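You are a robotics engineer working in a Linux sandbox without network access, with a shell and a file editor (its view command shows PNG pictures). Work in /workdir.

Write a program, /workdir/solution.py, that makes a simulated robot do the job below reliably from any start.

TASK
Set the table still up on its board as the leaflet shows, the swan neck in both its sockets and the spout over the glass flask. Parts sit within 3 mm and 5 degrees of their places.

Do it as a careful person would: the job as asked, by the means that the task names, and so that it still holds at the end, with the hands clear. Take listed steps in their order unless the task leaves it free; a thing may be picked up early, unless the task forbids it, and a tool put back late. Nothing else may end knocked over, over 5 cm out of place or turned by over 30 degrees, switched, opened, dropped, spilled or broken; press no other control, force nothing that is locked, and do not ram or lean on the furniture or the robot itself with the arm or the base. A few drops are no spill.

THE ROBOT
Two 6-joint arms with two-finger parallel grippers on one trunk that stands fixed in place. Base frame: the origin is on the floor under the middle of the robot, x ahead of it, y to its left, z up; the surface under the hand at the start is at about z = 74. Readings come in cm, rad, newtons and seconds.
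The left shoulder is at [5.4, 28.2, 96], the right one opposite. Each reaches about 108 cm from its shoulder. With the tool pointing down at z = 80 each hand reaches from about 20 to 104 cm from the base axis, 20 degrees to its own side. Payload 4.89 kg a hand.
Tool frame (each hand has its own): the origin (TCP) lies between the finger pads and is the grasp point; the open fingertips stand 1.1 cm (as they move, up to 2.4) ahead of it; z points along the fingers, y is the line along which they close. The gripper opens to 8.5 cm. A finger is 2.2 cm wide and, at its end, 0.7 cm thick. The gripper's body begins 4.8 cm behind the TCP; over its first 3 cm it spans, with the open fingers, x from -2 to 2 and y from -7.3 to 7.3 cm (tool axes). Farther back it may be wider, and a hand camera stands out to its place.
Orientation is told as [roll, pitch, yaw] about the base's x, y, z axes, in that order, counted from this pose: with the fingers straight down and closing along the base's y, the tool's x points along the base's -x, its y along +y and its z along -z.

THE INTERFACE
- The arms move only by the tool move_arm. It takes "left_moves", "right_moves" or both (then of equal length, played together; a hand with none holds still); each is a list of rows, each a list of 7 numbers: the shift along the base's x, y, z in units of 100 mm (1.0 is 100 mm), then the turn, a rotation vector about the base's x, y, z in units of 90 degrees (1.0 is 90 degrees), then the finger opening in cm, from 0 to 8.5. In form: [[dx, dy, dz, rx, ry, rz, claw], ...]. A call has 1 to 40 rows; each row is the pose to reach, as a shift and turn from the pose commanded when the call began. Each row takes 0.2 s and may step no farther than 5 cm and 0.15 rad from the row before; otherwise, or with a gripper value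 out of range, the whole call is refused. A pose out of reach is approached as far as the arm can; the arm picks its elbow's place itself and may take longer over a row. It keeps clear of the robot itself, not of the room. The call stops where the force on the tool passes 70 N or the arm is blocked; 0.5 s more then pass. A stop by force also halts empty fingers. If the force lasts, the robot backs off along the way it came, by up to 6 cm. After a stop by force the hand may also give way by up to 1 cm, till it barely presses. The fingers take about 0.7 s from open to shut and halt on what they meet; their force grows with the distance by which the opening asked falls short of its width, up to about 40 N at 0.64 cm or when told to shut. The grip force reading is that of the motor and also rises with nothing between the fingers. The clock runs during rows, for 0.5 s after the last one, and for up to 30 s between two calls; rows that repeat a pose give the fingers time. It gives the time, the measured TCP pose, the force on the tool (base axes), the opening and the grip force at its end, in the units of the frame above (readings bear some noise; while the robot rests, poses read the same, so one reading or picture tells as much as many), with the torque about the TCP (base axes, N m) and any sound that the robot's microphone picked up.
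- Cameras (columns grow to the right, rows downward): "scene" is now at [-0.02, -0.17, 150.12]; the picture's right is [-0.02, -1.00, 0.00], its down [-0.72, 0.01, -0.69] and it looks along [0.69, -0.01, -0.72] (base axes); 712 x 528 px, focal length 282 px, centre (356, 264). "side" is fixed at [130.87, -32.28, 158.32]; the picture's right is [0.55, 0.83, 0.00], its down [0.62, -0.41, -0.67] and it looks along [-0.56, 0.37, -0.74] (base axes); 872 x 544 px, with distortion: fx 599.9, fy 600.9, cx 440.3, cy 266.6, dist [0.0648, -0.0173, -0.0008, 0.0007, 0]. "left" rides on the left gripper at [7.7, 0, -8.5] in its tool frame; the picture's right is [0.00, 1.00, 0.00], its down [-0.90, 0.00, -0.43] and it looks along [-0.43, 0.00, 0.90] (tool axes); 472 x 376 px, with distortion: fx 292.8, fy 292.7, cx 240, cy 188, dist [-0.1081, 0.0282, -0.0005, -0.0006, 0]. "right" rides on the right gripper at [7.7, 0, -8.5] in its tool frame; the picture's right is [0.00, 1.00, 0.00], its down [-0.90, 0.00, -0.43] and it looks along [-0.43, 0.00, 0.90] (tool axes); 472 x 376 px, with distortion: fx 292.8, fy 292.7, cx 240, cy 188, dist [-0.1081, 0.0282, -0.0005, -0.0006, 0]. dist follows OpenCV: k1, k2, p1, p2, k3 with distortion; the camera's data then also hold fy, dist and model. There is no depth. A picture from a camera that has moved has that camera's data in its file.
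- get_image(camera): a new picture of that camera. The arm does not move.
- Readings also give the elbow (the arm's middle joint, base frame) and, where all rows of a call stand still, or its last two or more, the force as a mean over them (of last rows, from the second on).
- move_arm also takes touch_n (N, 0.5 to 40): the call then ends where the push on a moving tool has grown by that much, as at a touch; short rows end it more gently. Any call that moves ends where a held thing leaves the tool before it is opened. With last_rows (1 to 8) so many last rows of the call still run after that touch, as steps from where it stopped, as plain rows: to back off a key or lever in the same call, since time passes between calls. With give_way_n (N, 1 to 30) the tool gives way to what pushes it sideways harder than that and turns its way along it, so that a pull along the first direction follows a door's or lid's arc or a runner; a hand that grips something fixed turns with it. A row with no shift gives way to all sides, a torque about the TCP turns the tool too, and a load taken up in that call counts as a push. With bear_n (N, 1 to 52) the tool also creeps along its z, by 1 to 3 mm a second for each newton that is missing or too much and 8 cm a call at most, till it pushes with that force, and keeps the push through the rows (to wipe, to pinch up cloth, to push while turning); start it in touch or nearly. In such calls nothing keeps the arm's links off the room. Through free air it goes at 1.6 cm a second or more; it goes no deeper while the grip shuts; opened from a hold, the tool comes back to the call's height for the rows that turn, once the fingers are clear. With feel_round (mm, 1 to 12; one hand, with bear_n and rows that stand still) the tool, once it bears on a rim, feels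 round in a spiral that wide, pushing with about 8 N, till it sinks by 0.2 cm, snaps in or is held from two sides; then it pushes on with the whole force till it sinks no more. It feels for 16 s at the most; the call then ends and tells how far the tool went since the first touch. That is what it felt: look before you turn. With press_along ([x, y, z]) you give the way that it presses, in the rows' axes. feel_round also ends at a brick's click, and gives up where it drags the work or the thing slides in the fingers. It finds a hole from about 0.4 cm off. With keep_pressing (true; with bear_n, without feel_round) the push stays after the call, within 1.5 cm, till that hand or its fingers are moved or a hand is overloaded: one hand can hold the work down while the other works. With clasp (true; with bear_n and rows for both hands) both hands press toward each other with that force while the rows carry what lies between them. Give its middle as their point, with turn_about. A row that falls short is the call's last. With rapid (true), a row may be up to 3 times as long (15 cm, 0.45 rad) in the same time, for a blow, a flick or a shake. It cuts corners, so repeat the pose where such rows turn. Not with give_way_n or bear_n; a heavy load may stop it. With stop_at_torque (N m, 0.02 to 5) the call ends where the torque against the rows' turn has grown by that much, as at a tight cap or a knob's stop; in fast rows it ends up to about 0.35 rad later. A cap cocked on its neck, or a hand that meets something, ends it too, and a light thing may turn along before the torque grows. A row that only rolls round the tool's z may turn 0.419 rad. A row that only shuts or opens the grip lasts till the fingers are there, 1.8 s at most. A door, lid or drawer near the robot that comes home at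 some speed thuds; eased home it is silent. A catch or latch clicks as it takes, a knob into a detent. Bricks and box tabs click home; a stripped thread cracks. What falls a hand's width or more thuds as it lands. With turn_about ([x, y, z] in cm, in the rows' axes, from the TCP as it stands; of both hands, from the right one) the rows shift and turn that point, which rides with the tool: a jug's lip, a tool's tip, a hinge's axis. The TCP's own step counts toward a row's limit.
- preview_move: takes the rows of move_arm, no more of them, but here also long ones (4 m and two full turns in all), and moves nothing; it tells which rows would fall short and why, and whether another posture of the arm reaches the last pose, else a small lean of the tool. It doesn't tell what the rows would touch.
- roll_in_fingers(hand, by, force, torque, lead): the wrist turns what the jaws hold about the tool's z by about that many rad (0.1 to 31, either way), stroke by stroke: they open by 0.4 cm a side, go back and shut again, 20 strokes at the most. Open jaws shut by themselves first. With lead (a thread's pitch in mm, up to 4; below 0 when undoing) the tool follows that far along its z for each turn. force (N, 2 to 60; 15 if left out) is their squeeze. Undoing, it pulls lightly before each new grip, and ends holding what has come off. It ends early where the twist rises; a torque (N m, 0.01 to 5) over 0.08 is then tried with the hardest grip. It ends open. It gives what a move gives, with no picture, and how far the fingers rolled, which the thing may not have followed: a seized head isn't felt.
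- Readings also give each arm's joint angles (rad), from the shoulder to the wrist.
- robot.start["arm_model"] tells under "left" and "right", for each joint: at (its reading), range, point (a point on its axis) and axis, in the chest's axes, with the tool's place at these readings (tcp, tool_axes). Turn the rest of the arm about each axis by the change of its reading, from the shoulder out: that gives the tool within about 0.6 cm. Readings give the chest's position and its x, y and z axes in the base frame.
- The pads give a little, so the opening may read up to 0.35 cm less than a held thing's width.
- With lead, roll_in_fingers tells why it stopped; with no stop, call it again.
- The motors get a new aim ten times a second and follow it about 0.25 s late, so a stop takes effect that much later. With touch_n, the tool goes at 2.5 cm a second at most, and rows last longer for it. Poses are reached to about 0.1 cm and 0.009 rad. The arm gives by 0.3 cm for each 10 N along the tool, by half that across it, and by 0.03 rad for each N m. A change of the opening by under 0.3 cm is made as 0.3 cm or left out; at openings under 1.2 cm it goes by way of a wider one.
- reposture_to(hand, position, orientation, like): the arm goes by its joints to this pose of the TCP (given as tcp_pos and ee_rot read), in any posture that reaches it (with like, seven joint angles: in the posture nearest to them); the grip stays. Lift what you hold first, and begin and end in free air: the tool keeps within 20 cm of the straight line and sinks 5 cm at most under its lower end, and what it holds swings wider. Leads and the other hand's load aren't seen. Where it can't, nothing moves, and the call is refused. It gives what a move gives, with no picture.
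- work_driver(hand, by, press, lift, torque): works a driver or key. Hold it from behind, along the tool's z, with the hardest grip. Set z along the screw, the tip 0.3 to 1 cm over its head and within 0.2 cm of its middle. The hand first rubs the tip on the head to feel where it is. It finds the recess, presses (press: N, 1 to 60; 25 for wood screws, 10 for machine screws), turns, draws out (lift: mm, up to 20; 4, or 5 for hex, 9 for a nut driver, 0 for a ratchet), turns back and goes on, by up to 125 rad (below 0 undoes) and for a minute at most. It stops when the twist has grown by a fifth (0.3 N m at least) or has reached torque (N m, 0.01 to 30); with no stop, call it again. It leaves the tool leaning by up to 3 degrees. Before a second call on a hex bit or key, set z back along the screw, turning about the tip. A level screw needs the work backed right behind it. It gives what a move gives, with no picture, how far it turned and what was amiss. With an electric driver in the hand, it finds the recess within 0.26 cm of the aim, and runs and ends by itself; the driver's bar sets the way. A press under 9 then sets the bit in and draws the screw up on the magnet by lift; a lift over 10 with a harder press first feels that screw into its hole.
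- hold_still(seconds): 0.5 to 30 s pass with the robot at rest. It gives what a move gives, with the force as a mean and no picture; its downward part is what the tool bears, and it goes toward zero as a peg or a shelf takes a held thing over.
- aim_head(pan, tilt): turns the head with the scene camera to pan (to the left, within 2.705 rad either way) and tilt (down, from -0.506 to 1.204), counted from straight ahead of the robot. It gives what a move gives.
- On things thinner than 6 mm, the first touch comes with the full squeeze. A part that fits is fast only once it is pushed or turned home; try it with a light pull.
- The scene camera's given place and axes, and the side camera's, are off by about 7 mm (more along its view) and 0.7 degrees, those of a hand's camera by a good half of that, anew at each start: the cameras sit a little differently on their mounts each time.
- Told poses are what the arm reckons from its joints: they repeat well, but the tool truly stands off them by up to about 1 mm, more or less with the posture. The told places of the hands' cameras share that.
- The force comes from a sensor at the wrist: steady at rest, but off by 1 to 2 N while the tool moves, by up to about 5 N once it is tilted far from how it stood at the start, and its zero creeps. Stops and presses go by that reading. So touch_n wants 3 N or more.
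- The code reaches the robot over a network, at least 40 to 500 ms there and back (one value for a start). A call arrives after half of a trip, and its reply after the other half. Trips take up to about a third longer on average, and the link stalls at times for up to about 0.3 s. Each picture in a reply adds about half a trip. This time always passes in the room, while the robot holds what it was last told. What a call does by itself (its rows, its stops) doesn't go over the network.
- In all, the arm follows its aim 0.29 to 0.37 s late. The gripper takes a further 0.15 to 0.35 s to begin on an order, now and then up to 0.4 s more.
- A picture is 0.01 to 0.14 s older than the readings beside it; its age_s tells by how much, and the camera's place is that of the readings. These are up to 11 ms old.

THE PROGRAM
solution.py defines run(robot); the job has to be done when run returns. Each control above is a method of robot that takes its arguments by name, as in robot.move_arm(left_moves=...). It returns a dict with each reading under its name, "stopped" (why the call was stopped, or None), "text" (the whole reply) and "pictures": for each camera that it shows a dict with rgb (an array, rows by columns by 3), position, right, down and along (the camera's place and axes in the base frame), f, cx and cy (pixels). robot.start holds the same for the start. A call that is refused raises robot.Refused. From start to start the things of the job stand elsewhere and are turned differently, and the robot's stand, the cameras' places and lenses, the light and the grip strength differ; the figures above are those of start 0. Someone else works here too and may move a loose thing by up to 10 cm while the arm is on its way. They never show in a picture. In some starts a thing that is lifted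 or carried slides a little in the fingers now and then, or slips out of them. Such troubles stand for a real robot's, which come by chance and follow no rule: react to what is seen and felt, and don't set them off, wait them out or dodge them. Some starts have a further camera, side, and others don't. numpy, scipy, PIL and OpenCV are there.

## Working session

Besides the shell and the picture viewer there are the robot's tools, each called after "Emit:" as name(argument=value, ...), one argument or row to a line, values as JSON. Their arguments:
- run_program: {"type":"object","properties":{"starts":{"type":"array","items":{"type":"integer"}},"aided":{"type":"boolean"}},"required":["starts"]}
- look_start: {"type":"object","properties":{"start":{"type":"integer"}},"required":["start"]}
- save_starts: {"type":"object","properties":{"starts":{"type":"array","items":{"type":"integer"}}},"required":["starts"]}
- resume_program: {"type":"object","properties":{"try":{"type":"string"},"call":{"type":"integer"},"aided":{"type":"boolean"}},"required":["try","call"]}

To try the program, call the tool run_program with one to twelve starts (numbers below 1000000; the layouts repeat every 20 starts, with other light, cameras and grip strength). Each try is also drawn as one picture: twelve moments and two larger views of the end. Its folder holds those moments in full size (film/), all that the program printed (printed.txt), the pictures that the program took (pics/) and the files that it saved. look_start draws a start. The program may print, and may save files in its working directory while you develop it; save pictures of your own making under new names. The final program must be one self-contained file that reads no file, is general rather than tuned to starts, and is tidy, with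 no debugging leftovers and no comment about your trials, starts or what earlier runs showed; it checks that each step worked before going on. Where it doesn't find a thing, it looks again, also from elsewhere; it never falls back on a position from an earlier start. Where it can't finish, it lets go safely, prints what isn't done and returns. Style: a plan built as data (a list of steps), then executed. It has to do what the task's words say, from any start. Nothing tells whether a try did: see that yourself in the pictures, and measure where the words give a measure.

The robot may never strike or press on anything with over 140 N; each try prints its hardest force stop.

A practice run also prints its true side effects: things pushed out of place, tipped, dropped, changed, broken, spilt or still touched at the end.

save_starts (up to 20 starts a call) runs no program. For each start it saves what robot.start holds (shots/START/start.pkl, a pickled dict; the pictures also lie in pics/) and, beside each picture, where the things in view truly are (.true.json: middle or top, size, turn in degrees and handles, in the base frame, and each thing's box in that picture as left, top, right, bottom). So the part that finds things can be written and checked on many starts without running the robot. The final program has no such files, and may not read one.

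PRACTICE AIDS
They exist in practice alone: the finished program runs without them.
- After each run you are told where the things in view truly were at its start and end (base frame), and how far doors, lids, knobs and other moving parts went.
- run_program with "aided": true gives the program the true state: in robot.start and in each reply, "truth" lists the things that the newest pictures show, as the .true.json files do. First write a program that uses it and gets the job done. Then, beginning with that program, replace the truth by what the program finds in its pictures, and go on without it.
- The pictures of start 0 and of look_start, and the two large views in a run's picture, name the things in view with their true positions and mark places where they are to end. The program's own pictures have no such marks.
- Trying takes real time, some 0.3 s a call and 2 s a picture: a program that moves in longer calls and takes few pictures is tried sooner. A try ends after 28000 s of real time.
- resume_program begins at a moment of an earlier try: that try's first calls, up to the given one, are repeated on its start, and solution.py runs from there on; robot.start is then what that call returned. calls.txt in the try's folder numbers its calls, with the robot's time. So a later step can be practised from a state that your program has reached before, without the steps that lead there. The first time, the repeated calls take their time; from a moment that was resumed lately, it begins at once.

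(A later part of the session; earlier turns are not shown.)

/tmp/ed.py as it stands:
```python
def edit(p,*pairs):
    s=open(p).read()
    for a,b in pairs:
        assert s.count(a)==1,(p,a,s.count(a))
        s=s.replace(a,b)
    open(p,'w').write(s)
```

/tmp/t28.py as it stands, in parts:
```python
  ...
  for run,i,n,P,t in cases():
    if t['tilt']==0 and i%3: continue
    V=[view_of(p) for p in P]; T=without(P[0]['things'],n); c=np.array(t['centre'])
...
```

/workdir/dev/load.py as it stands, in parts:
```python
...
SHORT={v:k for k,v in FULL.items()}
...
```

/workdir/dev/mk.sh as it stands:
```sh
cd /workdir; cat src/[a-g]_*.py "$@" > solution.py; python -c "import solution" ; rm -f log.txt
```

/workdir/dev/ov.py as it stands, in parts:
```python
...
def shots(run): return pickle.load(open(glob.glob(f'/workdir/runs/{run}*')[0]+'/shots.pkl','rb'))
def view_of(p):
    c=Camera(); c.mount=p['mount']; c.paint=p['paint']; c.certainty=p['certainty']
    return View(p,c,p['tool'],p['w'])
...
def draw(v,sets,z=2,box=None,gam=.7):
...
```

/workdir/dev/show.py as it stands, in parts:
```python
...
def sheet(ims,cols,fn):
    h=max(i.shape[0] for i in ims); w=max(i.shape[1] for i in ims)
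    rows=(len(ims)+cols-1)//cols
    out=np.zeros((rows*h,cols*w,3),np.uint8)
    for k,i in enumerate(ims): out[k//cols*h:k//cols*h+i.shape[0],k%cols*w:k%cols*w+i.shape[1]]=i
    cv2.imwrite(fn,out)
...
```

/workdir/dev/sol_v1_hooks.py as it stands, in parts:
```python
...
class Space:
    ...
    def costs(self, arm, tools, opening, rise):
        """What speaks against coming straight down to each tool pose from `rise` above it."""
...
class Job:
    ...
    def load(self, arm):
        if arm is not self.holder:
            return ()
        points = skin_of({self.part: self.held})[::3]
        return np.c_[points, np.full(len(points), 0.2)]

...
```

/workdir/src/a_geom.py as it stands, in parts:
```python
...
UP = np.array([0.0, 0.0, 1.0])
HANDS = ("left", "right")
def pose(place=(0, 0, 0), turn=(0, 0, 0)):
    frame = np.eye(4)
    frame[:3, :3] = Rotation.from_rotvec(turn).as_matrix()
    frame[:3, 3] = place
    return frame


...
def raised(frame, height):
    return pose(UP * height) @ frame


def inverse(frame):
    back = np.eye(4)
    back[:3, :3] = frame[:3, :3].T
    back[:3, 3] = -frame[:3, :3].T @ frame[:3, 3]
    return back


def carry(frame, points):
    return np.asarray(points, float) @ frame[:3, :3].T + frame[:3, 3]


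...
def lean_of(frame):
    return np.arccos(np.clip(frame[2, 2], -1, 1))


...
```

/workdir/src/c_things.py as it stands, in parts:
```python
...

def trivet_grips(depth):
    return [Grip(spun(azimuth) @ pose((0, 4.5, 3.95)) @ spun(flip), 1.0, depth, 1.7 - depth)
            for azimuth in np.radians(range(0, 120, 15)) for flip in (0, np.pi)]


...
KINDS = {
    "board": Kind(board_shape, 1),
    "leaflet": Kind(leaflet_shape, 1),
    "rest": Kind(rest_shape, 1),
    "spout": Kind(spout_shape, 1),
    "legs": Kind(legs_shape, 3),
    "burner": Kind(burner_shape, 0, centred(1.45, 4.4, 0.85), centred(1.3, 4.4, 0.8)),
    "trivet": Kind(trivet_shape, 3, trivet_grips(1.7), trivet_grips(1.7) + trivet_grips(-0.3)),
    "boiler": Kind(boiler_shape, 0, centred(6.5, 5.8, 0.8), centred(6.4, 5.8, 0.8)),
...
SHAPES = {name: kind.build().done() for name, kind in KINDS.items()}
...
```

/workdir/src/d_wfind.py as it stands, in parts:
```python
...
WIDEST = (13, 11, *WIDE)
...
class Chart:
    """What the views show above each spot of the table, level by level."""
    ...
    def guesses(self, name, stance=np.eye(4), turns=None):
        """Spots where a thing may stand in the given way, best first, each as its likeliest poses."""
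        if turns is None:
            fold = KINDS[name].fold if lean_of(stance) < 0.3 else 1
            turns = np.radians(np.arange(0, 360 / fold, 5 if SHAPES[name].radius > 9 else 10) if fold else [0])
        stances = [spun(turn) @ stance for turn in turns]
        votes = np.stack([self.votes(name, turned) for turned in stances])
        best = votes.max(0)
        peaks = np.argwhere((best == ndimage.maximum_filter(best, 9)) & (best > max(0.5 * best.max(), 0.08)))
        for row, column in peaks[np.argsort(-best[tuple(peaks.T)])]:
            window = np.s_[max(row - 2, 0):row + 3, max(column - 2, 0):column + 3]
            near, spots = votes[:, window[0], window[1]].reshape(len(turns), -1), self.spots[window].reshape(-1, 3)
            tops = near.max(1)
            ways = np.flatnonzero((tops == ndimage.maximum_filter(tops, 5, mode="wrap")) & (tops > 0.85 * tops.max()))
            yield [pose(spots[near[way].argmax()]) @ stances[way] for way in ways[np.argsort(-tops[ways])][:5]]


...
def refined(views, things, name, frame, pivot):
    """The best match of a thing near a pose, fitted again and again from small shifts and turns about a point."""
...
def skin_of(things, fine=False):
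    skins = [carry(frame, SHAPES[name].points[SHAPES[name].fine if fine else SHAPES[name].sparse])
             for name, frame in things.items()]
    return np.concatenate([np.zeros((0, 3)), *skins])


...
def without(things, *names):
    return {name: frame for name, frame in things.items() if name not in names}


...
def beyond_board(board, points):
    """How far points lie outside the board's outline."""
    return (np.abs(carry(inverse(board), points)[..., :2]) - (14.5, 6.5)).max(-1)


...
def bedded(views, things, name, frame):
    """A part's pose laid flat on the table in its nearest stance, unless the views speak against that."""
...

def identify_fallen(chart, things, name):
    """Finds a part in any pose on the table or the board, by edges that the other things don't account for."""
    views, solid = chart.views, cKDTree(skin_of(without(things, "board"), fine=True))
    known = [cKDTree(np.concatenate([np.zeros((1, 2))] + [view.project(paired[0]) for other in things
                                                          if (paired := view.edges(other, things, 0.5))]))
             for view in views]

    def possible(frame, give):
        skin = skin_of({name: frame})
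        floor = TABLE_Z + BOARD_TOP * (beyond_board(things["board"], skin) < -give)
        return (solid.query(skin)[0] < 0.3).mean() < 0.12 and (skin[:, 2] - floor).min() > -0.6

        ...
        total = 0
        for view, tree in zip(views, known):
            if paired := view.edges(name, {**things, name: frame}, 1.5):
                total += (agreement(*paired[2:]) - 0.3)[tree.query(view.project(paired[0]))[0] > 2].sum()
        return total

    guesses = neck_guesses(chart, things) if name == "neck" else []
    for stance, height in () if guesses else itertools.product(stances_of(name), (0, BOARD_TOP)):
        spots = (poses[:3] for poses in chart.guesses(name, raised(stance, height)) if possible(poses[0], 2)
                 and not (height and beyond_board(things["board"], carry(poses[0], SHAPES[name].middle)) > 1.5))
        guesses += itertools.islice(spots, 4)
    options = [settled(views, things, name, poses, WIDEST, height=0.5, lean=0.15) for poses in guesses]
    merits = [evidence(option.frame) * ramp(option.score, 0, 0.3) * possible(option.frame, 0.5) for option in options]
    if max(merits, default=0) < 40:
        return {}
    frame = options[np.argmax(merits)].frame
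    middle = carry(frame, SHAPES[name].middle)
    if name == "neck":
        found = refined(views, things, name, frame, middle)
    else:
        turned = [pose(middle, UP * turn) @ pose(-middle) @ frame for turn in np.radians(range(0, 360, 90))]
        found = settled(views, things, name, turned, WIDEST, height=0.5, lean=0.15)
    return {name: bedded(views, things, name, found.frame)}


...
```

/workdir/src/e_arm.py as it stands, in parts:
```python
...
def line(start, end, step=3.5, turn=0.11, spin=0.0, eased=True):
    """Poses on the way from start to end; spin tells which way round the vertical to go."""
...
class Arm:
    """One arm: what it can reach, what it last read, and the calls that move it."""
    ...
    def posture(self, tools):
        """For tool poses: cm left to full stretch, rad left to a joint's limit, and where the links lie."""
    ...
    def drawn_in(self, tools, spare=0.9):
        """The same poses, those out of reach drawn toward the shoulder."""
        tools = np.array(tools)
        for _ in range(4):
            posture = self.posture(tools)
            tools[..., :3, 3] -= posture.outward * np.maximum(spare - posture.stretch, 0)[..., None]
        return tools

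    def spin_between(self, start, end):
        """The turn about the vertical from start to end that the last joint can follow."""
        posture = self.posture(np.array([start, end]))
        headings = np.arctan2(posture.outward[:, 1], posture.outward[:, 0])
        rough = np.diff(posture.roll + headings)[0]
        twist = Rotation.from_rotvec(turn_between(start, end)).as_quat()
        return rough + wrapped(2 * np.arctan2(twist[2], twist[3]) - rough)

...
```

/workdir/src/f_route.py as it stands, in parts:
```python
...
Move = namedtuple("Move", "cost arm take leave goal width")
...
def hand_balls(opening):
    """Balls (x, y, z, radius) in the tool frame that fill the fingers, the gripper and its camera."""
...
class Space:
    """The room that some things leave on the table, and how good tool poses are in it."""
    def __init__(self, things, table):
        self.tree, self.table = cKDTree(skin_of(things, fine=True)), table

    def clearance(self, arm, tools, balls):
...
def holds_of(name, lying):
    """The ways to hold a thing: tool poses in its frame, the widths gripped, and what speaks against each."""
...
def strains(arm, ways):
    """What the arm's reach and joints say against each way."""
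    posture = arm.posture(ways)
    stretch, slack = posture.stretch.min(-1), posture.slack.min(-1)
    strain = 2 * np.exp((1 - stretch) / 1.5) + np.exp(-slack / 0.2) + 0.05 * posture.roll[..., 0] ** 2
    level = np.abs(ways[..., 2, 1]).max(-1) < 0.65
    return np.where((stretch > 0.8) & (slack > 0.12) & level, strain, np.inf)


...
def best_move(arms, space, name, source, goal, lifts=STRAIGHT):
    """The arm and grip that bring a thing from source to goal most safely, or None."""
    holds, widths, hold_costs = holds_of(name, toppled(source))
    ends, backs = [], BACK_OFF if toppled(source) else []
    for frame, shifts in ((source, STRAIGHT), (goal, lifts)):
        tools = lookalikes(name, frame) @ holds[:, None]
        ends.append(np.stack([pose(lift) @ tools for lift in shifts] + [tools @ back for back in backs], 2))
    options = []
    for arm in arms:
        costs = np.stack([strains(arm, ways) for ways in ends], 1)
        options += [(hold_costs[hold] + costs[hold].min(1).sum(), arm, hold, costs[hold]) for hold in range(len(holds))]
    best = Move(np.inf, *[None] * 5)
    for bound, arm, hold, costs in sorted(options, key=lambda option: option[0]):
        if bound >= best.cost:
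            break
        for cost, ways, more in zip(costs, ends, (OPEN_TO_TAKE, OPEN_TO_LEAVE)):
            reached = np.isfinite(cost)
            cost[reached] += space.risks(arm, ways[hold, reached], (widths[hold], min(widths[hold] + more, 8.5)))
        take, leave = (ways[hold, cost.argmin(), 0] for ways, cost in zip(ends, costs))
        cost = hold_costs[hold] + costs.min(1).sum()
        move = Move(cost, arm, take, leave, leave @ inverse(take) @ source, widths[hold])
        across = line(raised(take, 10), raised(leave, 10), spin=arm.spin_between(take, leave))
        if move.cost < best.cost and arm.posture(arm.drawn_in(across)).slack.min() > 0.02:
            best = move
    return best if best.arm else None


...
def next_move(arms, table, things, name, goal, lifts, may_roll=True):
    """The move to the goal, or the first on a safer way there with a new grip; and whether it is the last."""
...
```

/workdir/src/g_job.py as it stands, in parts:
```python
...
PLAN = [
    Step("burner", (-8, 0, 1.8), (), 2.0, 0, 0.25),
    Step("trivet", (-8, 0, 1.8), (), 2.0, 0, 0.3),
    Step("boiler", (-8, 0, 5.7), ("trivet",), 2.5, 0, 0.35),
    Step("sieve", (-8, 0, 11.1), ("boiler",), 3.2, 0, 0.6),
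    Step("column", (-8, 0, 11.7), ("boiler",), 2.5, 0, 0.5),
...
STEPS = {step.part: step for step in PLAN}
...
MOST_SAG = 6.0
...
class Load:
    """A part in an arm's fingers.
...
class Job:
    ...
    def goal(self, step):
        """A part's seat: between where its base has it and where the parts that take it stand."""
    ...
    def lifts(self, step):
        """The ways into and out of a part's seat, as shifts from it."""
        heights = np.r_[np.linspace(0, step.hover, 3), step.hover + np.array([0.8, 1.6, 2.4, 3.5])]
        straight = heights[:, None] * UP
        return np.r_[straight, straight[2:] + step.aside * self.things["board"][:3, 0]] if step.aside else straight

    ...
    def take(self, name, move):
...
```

```bash
cd /workdir; cat > /tmp/t29.py <<'E'
import sys; sys.argv.append('x'); exec(open('/tmp/t28.py').read())
class R: pass
r=R(); r.start=pickle.load(open(sorted(glob.glob('shots/*/start.pkl'))[0],'rb')); job=Job(r)
for run,i,n in (('030_start12',27,'trivet'),('030_start14',27,'trivet'),('028_start14',74,'column'),('029_start12',26,'trivet'),('023_start24',78,'flask')):
    P=shots(run)[i:i+3]; V=[view_of(p) for p in P]; T=without(P[0]['things'],n); c=np.array([t for q in P for t in q['truth'] if SHORT.get(t['name'])==n][0]['centre'])
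    T.update(identify_fallen(Chart(V,c[:2]-27,c[:2]+33,on_wood=True),T,n)); job.things=T
    if n=='flask':
        sheet([draw(v,[({n:T[n]},(0,0,255))],1.4) for v in V],3,'/workdir/dev/a.png'); print([[t['centre'] for t in q['truth'] if SHORT.get(t['name'])==n] for q in P])
    for k in range(3):
        t0=time.time(); st=STEPS[n]; m,last=next_move(job.arms,P[0]['table'],T,n,job.goal(st),job.lifts(st))
        print(run,n,'lean %.0f'%np.degrees(lean_of(T[n])),m and (m.arm.hand,round(m.cost,1),'take',round(np.degrees(np.arccos(-m.take[2,2]))),'leave',round(np.degrees(np.arccos(-m.leave[2,2])))),last,'%.0fs'%(time.time()-t0),flush=True)
        if last or not m: break
        T[n]=m.goal
E
timeout 570 python /tmp/t29.py
```

```text
{'burner': [0, 144, 90, 180], 'trivet': [0, 180, 55, 81, 80], 'boiler': [0, 180, 118, 65], 'sieve': [0, 122, 77], 'column': [0, 180, 90], 'dome': [0, 126, 63, 180, 91], 'flask': [0, 89, 180], 'cooler': [0, 90, 90, 90, 90], 'neck': [0, 96, 96]}
030_start12 trivet lean 180 None False 4s
030_start14 trivet lean 180 ('left', np.float64(30.0), 'take', 40, 'leave', 68) False 309s
030_start14 trivet lean 81 ('right', np.float64(0.6), 'take', 69, 'leave', 15) False 158s/tmp/t29.py:11: RuntimeWarning: invalid value encountered in arccos
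  print(run,n,'lean %.0f'%np.degrees(lean_of(T[n])),m and (m.arm.hand,round(m.cost,1),'take',round(np.degrees(np.arccos(-m.take[2,2]))),'leave',round(np.degrees(np.arccos(-m.leave[2,2])))),last,'%.0fs'%(time.time()-t0),flush=True)
Traceback (most recent call last):
  File "/tmp/t29.py", line 11, in <module>
    print(run,n,'lean %.0f'%np.degrees(lean_of(T[n])),m and (m.arm.hand,round(m.cost,1),'take',round(np.degrees(np.arccos(-m.take[2,2]))),'leave',round(np.degrees(np.arccos(-m.leave[2,2])))),last,'%.0fs'%(time.time()-t0),flush=True)
                                                                                               ~~~~~^^^^^^^^^^^^^^^^^^^^^^^^^^^^^^^^^^^^^
ValueError: cannot convert float NaN to integer
```

```bash
cd /workdir; cat > /tmp/e4.py <<'E'
exec(open('/tmp/ed.py').read())
edit('src/f_route.py',('''    level = np.abs(ways[..., 2, 1]).max(-1) < 0.65
''','''    level = (np.abs(ways[..., 2, 1]).max(-1) < 0.65) & (ways[..., 2, 2].max(-1) < -0.25)
'''),
('''            reached = np.isfinite(cost)
''','''            reached = np.isfinite(cost) & np.isfinite(costs.min(1)).all()
'''),
('''        cost = hold_costs[hold] + costs.min(1).sum()
        move = Move(cost, arm, take, leave, leave @ inverse(take) @ source, widths[hold])
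        across = line(raised(take, 10), raised(leave, 10), spin=arm.spin_between(take, leave))
        if move.cost < best.cost and arm.posture(arm.drawn_in(across)).slack.min() > 0.02:
            best = move
''','''        if (cost := hold_costs[hold] + costs.min(1).sum()) < best.cost:
            across = line(raised(take, 10), raised(leave, 10), spin=arm.spin_between(take, leave))
            if arm.posture(arm.drawn_in(across)).slack.min() > 0.02:
                best = Move(cost, arm, take, leave, leave @ inverse(take) @ source, widths[hold])
'''))
edit('src/c_things.py',('def trivet_grips(depth):','def trivet_grips(depth, step):'),('range(0, 120, 15)) for flip','range(0, 120, step)) for flip'),('trivet_grips(1.7), trivet_grips(1.7) + trivet_grips(-0.3))','trivet_grips(1.7, 15), trivet_grips(1.7, 30) + trivet_grips(-0.3, 30))'))
E
python /tmp/e4.py; sed -i 's/np.arccos(-m.take\[2,2\])/np.arccos(min(1,-m.take[2,2]))/; s/np.arccos(-m.leave\[2,2\])/np.arccos(min(1,-m.leave[2,2]))/' /tmp/t29.py; timeout 570 python /tmp/t29.py
```

```text
{'burner': [0, 144, 90, 180], 'trivet': [0, 180, 55, 81, 80], 'boiler': [0, 180, 118, 65], 'sieve': [0, 122, 77], 'column': [0, 180, 90], 'dome': [0, 126, 63, 180, 91], 'flask': [0, 89, 180], 'cooler': [0, 90, 90, 90, 90], 'neck': [0, 96, 96]}
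030_start12 trivet lean 180 None False 2s
030_start14 trivet lean 180 ('left', np.float64(30.2), 'take', 40, 'leave', 63) False 154s
030_start14 trivet lean 81 ('right', np.float64(0.6), 'take', 69, 'leave', 15) False 150s
030_start14 trivet lean 0 ('right', np.float64(0.9), 'take', 0, 'leave', 0) True 9s
028_start14 column lean 180 ('left', np.float64(21.9), 'take', 50, 'leave', 40) False 18s
028_start14 column lean 90 ('left', np.float64(3.1), 'take', 52, 'leave', 40) False 12s
028_start14 column lean 0 ('left', np.float64(0.5), 'take', 0, 'leave', 0) True 3s
029_start12 trivet lean 90 ('right', np.float64(6.1), 'take', 44, 'leave', 50) False 141s
029_start12 trivet lean 0 ('left', np.float64(0.9), 'take', 0, 'leave', 0) True 10s
[[[52.9, -1.8, 75.9]], [[52.9, -1.8, 75.9]], [[52.9, -1.8, 75.9]]]
023_start24 flask lean 0 ('right', np.float64(3.2), 'take', 0, 'leave', 0) True 37s
```

```bash
cd /workdir; uptime; ps aux --sort=-%cpu | head -4 | cut -c1-150; cat > /tmp/t30.py <<'E'
import sys; sys.argv.append('x'); exec(open('/tmp/t28.py').read())
class R: pass
r=R(); r.start=pickle.load(open(sorted(glob.glob('shots/*/start.pkl'))[0],'rb')); job=Job(r)
run,i,n='029_start12',26,'trivet'
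P=shots(run)[i:i+3]; T=dict(shots(run)[29]['things']); job.things=T; st=STEPS[n]
import cProfile,pstats
cProfile.run("next_move(job.arms,P[0]['table'],T,n,job.goal(st),job.lifts(st))",'/tmp/prof'); pstats.Stats('/tmp/prof').sort_stats('tottime').print_stats(7)
print(len(holds_of(n,True)[0]),len(holds_of(n,False)[0]),len(hand_balls(3.2)))
E
timeout 570 python /tmp/t30.py | cut -c1-160 | tail -16
```

```text
 06:23:05 up  8:01,  0 users,  load average: 0.86, 0.97, 0.99
USER       PID %CPU %MEM    VSZ   RSS TTY      STAT START   TIME COMMAND
root         1  0.3  0.3  66260 13968 ?        S<Ll Dec26   1:53 /process_api --firecracker-init --addr 0.0.0.0:2024 --max-ws-buffer-size 32768 --bloc
root      6594  0.3  0.0      0     0 ?        I    03:05   0:44 [kdamond.0]
         4007845 function calls in 139.562 seconds

   Ordered by: internal time
   List reduced from 176 to 7 due to restriction <7>

   ncalls  tottime  percall  cumtime  percall filename:lineno(function)
     8876  130.766    0.015  138.460    0.016 <string>:1201(clearance)
     8876    3.409    0.000    3.409    0.000 {built-in method numpy._core._multiarray_umath.c_einsum}
     9270    1.083    0.000    3.418    0.000 <string>:1078(posture)
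   151695    0.449    0.000    0.449    0.000 {method 'reduce' of 'numpy.ufunc' objects}
     8876    0.309    0.000    7.039    0.001 <string>:1103(body)


142 160 236
```

View /workdir/dev/a.png

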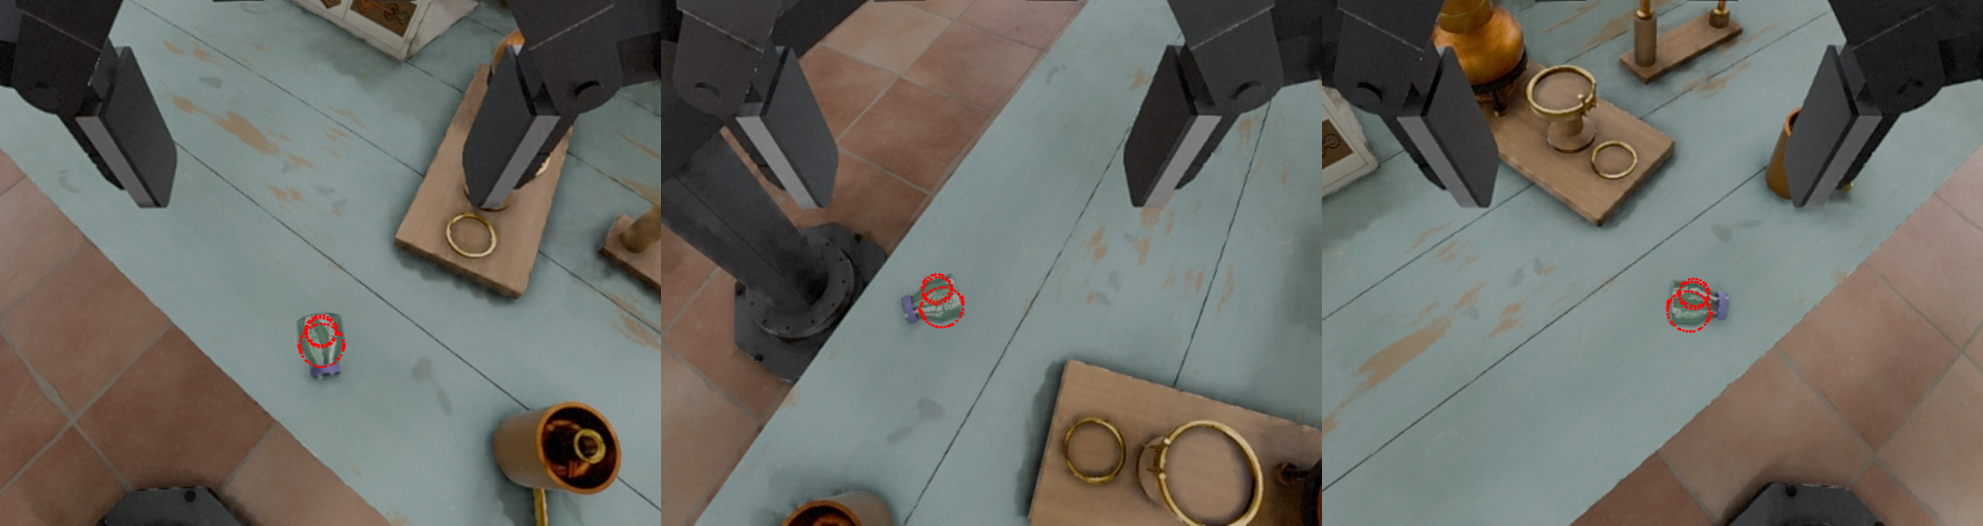

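```bash
cd /workdir; cat > /tmp/t31.py <<'E'
import sys; sys.argv.append('x'); exec(open('/tmp/t28.py').read())
run,i,n='023_start24',78,'flask'
P=shots(run)[i:i+3]; V=[view_of(p) for p in P]; T=without(P[0]['things'],n); c=np.array([52.9,-1.8,75.9])
_s=settled
def settled(v,t,n,g,*a,**k):
    r=_s(v,t,n,g,*a,**k); print(len(g),'t%.0f'%np.degrees(lean_of(g[0])),'y',[round(np.degrees(np.arctan2(q[1,2],q[0,2]))) for q in g],np.round(carry(g[0],SHAPES[n].middle)-c,1),'-> t%.0f'%np.degrees(lean_of(r.frame)),np.round(carry(r.frame,SHAPES[n].middle)-c,1),np.round(r[1:],2)); return r
identify_fallen(Chart(V,c[:2]-27,c[:2]+33,on_wood=True),T,n)
T=shots('029_start12')[29]['things']; sp=Space(without(T,'trivet'),P[0]['table']); pts=skin_of(without(T,'trivet'),fine=True); print(len(pts),len(skin_of(T)))
rng=np.random.default_rng(0); q=carry(T['board'],rng.normal(0,[4,4,2],(20000,3))+[-8,0,7])
for kw in ({},dict(balanced_tree=False,compact_nodes=False),dict(leafsize=64,balanced_tree=False,compact_nodes=False),dict(leafsize=64)):
    tr=cKDTree(pts,**kw); o=[]
    for ub in (3.1,8.1):
        t0=time.time(); tr.query(q,distance_upper_bound=ub); o.append(round(time.time()-t0,3))
    print(kw,o)
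E
python /tmp/t31.py
```

```text
{'burner': [0, 144, 90, 180], 'trivet': [0, 180, 55, 81, 80], 'boiler': [0, 180, 118, 65], 'sieve': [0, 122, 77], 'column': [0, 180, 90], 'dome': [0, 126, 63, 180, 91], 'flask': [0, 89, 180], 'cooler': [0, 90, 90, 90, 90], 'neck': [0, 96, 96]}
1 t0 y [0] [1.  1.  0.4] -> t7 [0.6 0.7 0.3] [  0.51   0.55   0.66   0.7  367.  ]
3 t89 y [68, 8, -42] [1.2 1.4 0.1] -> t86 [0.7 0.8 0. ] [3.40e-01 3.30e-01 5.60e-01 9.00e-01 3.75e+02]
3 t180 y [10, -170, -60] [0.5 0.5 0.4] -> t170 [ 0.5  0.4 -0.4] [  0.45   0.43   0.56   0.6  334.  ]
4 t7 y [58, 148, -122, -32] [0.6 0.7 0.3] -> t8 [0.6 0.6 0.2] [  0.49   0.52   0.67   0.71 373.  ]
1 t0 y [-103] [0.6 0.6 0.4] -> t0 [0.5 0.5 0.4] [  0.45   0.44   0.64   0.68 334.  ]
65351 30232
{} [0.11, 0.211]
{'balanced_tree': False, 'compact_nodes': False} [0.031, 0.081]
{'leafsize': 64, 'balanced_tree': False, 'compact_nodes': False} [0.025, 0.058]
{'leafsize': 64} [0.073, 0.134]
```

```bash
cd /workdir; cat > /tmp/e5.py <<'E'
exec(open('/tmp/ed.py').read())
edit('src/f_route.py',('''        self.tree, self.table = cKDTree(skin_of(things, fine=True)), table
''','''        self.tree = cKDTree(skin_of(things, fine=True), 64, compact_nodes=False, balanced_tree=False)
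        self.table = table
'''))
edit('src/d_wfind.py',
('''    middle = carry(frame, SHAPES[name].middle)
    if name == "neck":
        found = refined(views, things, name, frame, middle)
    else:
        turned = [pose(middle, UP * turn) @ pose(-middle) @ frame for turn in np.radians(range(0, 360, 90))]
        found = settled(views, things, name, turned, WIDEST, height=0.5, lean=0.15)
    return {name: bedded(views, things, name, found.frame)}
''','''    if name == "neck":
        frame = refined(views, things, name, frame, carry(frame, SHAPES[name].middle)).frame
    return {name: bedded(views, things, name, frame)}
'''),
('''        spots = (poses[:3] for poses in chart.guesses(name, raised(stance, height)) if possible(poses[0], 2)
                 and not (height and beyond_board(things["board"], carry(poses[0], SHAPES[name].middle)) > 1.5))
        guesses += itertools.islice(spots, 4)
''','''        spots = (poses for poses in chart.guesses(name, raised(stance, height)) if possible(poses[0], 2)
                 and not (height and beyond_board(things["board"], carry(poses[0], SHAPES[name].middle)) > 1.5))
        guesses += [poses[:3] + headings(name, poses[0]) for poses in itertools.islice(spots, 4)]
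'''),
('''def identify_fallen(''','''def headings(name, frame):
    """The poses of a lying part on the same spot, pointing other ways."""
    middle, turns = carry(frame, SHAPES[name].middle), np.radians(range(60, 360, 60))
    return [pose(middle, UP * turn) @ pose(-middle) @ frame for turn in turns if abs(frame[2, 2]) < 0.9]


def identify_fallen('''),
('''fold = KINDS[name].fold if lean_of(stance) < 0.3 else 1''','''fold = KINDS[name].fold if abs(stance[2, 2]) > 0.95 else 1'''))
E
python /tmp/e5.py; sed -i "s/if t\['tilt'\]==0 and i%3: continue/if t['tilt']==0 and i%9: continue/" /tmp/t28.py; timeout 575 python /tmp/t28.py
```

```text
{'burner': [0, 144, 90, 180], 'trivet': [0, 180, 55, 81, 80], 'boiler': [0, 180, 118, 65], 'sieve': [0, 122, 77], 'column': [0, 180, 90], 'dome': [0, 126, 63, 180, 91], 'flask': [0, 89, 180], 'cooler': [0, 90, 90, 90, 90], 'neck': [0, 96, 96]}
02324 63 dom t0 | 0.0 t0 e0.81 s0.81 | 0.0 t0 e0.80 s0.80 20s
02324 78 fla t93 | none | 0.7 t0 e0.46 s0.29 2s
02722 54 sie t0 | 0.1 t0 e0.76 s0.76 | 0.1 t0 e0.75 s0.75 8s
02722 75 dom t126 | none | 0.2 t126 e0.64 s0.64 17s
02733 95 coo t90 | none | 2.0 t90 e0.58 s0.58 29s
02811 63 dom t0 | 0.1 t0 e0.77 s0.77 | 0.1 t0 e0.77 s0.77 21s
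02811 86 coo t90 | none | 0.1 t90 e0.75 s0.75 33s
02812 66 dom t128 | none | none 2s
02814 48 col t90 | none | 0.0 t90 e0.69 s0.69 9s
02814 74 col t180 | none | 0.1 t180 e0.64 s0.56 8s
02814 156 col t90 | none | 0.1 t90 e0.68 s0.68 8s
02814 162 col t0 | 0.1 t0 e0.72 s0.60 | 0.1 t0 e0.72 s0.60 9s
02814 192 fla t92 | none | 0.1 t89 e0.55 s0.43 2s
02816 63 dom t0 | 0.0 t0 e0.66 s0.66 | 0.0 t0 e0.66 s0.66 27s
02817 81 dom t128 | none | 0.1 t126 e0.61 s0.61 23s
02817 87 dom t128 | none | 0.3 t126 e0.68 s0.68 23s
02817 121 coo t90 | none | 2.6 t90 e0.68 s0.67 21s
02822 72 dom t0 | 0.1 t0 e0.73 s0.73 | 0.1 t0 e0.73 s0.73 17s
02822 79 dom t56 | none | 0.1 t63 e0.65 s0.65 20s
02822 100 fla t93 | none | 0.1 t89 e0.61 s0.41 2s
02912 26 tri t90 | none | 0.1 t90 e0.83 s0.70 13s
02918 90 coo t0 | 0.0 t0 e0.61 s0.61 | 0.0 t0 e0.61 s0.61 28s
0293 54 dom t0 | 0.1 t0 e0.84 s0.84 | 0.1 t0 e0.84 s0.84 17s
03012 27 tri t180 | none | 0.1 t180 e0.82 s0.16 10s
03013 27 tri t54 | none | 0.2 t55 e0.77 s0.63 8s
03014 27 tri t180 | none | 0.0 t180 e0.85 s0.30 10s
03015 27 tri t53 | none | 0.2 t55 e0.73 s0.42 9s
03016 27 tri t54 | none | 0.0 t55 e0.74 s0.63 7s
03016 45 boi t0 | 0.0 t0 e0.68 s0.68 | 0.0 t0 e0.68 s0.68 15s
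03017 27 tri t54 | none | 0.1 t55 e0.76 s0.42 8s
```

```bash
cd /workdir; cat > /tmp/e6.py <<'E'
exec(open('/tmp/ed.py').read())
s=open('src/d_wfind.py').read(); a=s.index('def headings('); b=s.index('def identify_fallen(')
open('src/d_wfind.py','w').write(s[:a]+s[b:])
edit('src/d_wfind.py',
('''        guesses += [poses[:3] + headings(name, poses[0]) for poses in itertools.islice(spots, 4)]
''','''        guesses += itertools.islice(spots, 4)
'''),
('''        if turns is None:
            fold = KINDS[name].fold if abs(stance[2, 2]) > 0.95 else 1
''','''        lying = abs(stance[2, 2]) < 0.95
        if turns is None:
            fold = 1 if lying else KINDS[name].fold
'''),
('''            yield [pose(spots[near[way].argmax()]) @ stances[way] for way in ways[np.argsort(-tops[ways])][:5]]
''','''            ways = ways[np.argsort(-tops[ways])][:5]
            if lying:
                ways = [*ways[:2], *(ways[0] + np.arange(1, 8) * len(turns) // 8) % len(turns)]
            yield [pose(spots[near[way].argmax()]) @ stances[way] for way in ways]
'''))
E
python /tmp/e6.py; python /tmp/t31.py | head -7; sed -i "s/if t\['tilt'\]==0 and i%9: continue/if t['tilt']==0: continue/" /tmp/t28.py; timeout 500 python /tmp/t28.py
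```

```text
{'burner': [0, 144, 90, 180], 'trivet': [0, 180, 55, 81, 80], 'boiler': [0, 180, 118, 65], 'sieve': [0, 122, 77], 'column': [0, 180, 90], 'dome': [0, 126, 63, 180, 91], 'flask': [0, 89, 180], 'cooler': [0, 90, 90, 90, 90], 'neck': [0, 96, 96]}
1 t0 y [0] [1.  1.  0.4] -> t7 [0.6 0.7 0.3] [  0.51   0.55   0.66   0.7  367.  ]
9 t89 y [68, 8, 108, 158, -162, -112, -72, -22, 18] [1.2 1.4 0.1] -> t91 [ 0.1  0.  -0.2] [  0.61   0.75   0.56   0.93 348.  ]
1 t180 y [0] [1.  0.5 0.4] -> t168 [ 0.6  0.5 -0.4] [  0.45   0.42   0.55   0.63 346.  ]
1 t89 y [-132] [0.1 0.  0.1] -> t89 [ 0.  -0.   0.1] [  0.59   0.6    0.56   0.95 348.  ]
65351 30232
{} [0.107, 0.21]
{'burner': [0, 144, 90, 180], 'trivet': [0, 180, 55, 81, 80], 'boiler': [0, 180, 118, 65], 'sieve': [0, 122, 77], 'column': [0, 180, 90], 'dome': [0, 126, 63, 180, 91], 'flask': [0, 89, 180], 'cooler': [0, 90, 90, 90, 90], 'neck': [0, 96, 96]}
02324 78 fla t93 | none | 0.0 t89 e0.59 s0.51 2s
02722 75 dom t126 | none | 0.2 t126 e0.64 s0.64 19s
02733 95 coo t90 | none | 2.0 t90 e0.58 s0.58 33s
02811 86 coo t90 | none | 0.1 t90 e0.75 s0.75 34s
02812 66 dom t128 | none | none 2s
02814 48 col t90 | none | 0.0 t90 e0.69 s0.69 9s
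02814 74 col t180 | none | 0.1 t180 e0.64 s0.56 8s
02814 156 col t90 | none | 0.1 t90 e0.68 s0.68 8s
02814 192 fla t92 | none | 0.1 t89 e0.55 s0.43 2s
02817 81 dom t128 | none | 0.1 t126 e0.64 s0.64 27s
02817 87 dom t128 | none | 0.3 t126 e0.68 s0.68 26s
02817 121 coo t90 | none | 2.6 t90 e0.68 s0.67 27s
02822 79 dom t56 | none | 0.1 t63 e0.65 s0.65 22s
02822 100 fla t93 | none | 0.1 t89 e0.61 s0.41 2s
02912 26 tri t90 | none | 0.1 t90 e0.83 s0.70 15s
03012 27 tri t180 | none | 0.1 t180 e0.82 s0.16 12s
03013 27 tri t54 | none | 0.2 t55 e0.77 s0.63 9s
03014 27 tri t180 | none | 0.0 t180 e0.85 s0.30 12s
03015 27 tri t53 | none | 0.2 t55 e0.73 s0.42 11s
03016 27 tri t54 | none | 0.0 t55 e0.74 s0.63 8s
03017 27 tri t54 | none | 0.1 t55 e0.76 s0.42 10s
```

```bash
cd /workdir; cat > dev/resume.py <<'E'

_S=_pk.load(open('/workdir/runs/029_start12/shots.pkl','rb'))
def _survey(j):
    p=_S[25]; j.table=p['table']; j.things=dict(p['things']); j.done=['burner']; j.sights={k:[] for k in j.things}; _J[1:]=['trivet']
    for h in HANDS:
        q=[q for q in _S[:26] if q['cam']==h][-1]; c=j.cameras[h]; c.mount=q['mount']; c.paint=q['paint']; c.certainty=q['certainty']
    c=j.cameras['right']; q=_S[29]; c.mount=q['mount']; c.paint=q['paint']; c.certainty=q['certainty']
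    a=j.arms[0]; f=j.things.pop('trivet'); l=j.load=Load.__new__(Load)
    l.arm,l.name,l.held,l.source,l.things,l.slid,l.sag=a,'trivet',inverse(p['tool'])@f,f,j.things,False,MOST_SAG
    a.gripped=1.12; a.claw=0
Job.survey=_survey
_ai=Arm.__init__
def _ai2(self,robot,hand):
    if 'arm_model' not in robot.start: robot.start['arm_model']=_pk.load(open(__import__('glob').glob('/workdir/shots/*/start.pkl')[0],'rb'))['arm_model']
    _ai(self,robot,hand)
Arm.__init__=_ai2
del PLAN[3:]
E
sh dev/mk.sh dev/hooks.py dev/resume.py; sed -n 66,70p runs/029_start12/calls.txt | cut -c1-120
```

```text
66 159.3 s get_image
67 161.6 s move_arm
68 167.0 s move_arm
69 172.1 s move_arm
70 173.4 s move_arm
```

Emit:
resume_program(
  try="029_start12",
  call=68,
  aided=true,
)

```text
start 12: the program ran to its end; ended at 429 s after 112 calls; force stops 0; side effects: none; picture: runs/031_start12/film.png
truly, at the start (base frame, cm): still board middle [71.3, -2.7, 79.1], turned -86.0 degrees; spirit burner middle [58.3, -14.1, 75.7], turned 70.0 degrees; iron trivet middle [79.6, 20.6, 76.2], turned -96.0 degrees; copper boiler middle [58.9, 24.7, 77.5], turned 59.0 degrees; brass sieve middle [51.9, -4.8, 75.7], turned -34.0 degrees; copper column middle [78.3, 38.0, 76.5], turned -3.0 degrees; onion dome middle [53.8, -22.9, 76.9], turned -170.0 degrees; copper cooler middle [57.6, -39.2, 78.5], turned 138.0 degrees; swan neck pipe middle [77.2, -34.4, 80.2], turned -65.0 degrees; glass flask middle [72.1, -52.7, 76.5], turned -137.0 degrees; pipe rest middle [77.2, -34.4, 77.7], turned -65.0 degrees; leaflet middle [99.4, 17.2, 87.3], turned -96.0 degrees
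truly, at the end (base frame, cm): still board middle [71.3, -2.7, 79.1], turned -86.0 degrees; spirit burner middle [70.7, 5.3, 77.5], turned 74.0 degrees; iron trivet middle [70.7, 5.3, 78.0], turned -86.0 degrees; copper boiler middle [70.7, 5.4, 83.2], turned 31.0 degrees; brass sieve middle [51.9, -4.8, 75.7], turned -34.0 degrees; copper column middle [78.3, 38.0, 76.5], turned -3.0 degrees; onion dome middle [53.8, -22.9, 76.9], turned -170.0 degrees; copper cooler middle [57.6, -39.2, 78.5], turned 138.0 degrees; swan neck pipe middle [77.2, -34.4, 80.2], turned -65.0 degrees; glass flask middle [72.1, -52.7, 76.5], turned -137.0 degrees
Setback: the arm did not arrive.
Not in place: sieve, column, dome, flask, cooler, neck.
highs tri4.13 | search tri, search tri
final bur 0.05, tri 0.05, boi 0.13
```

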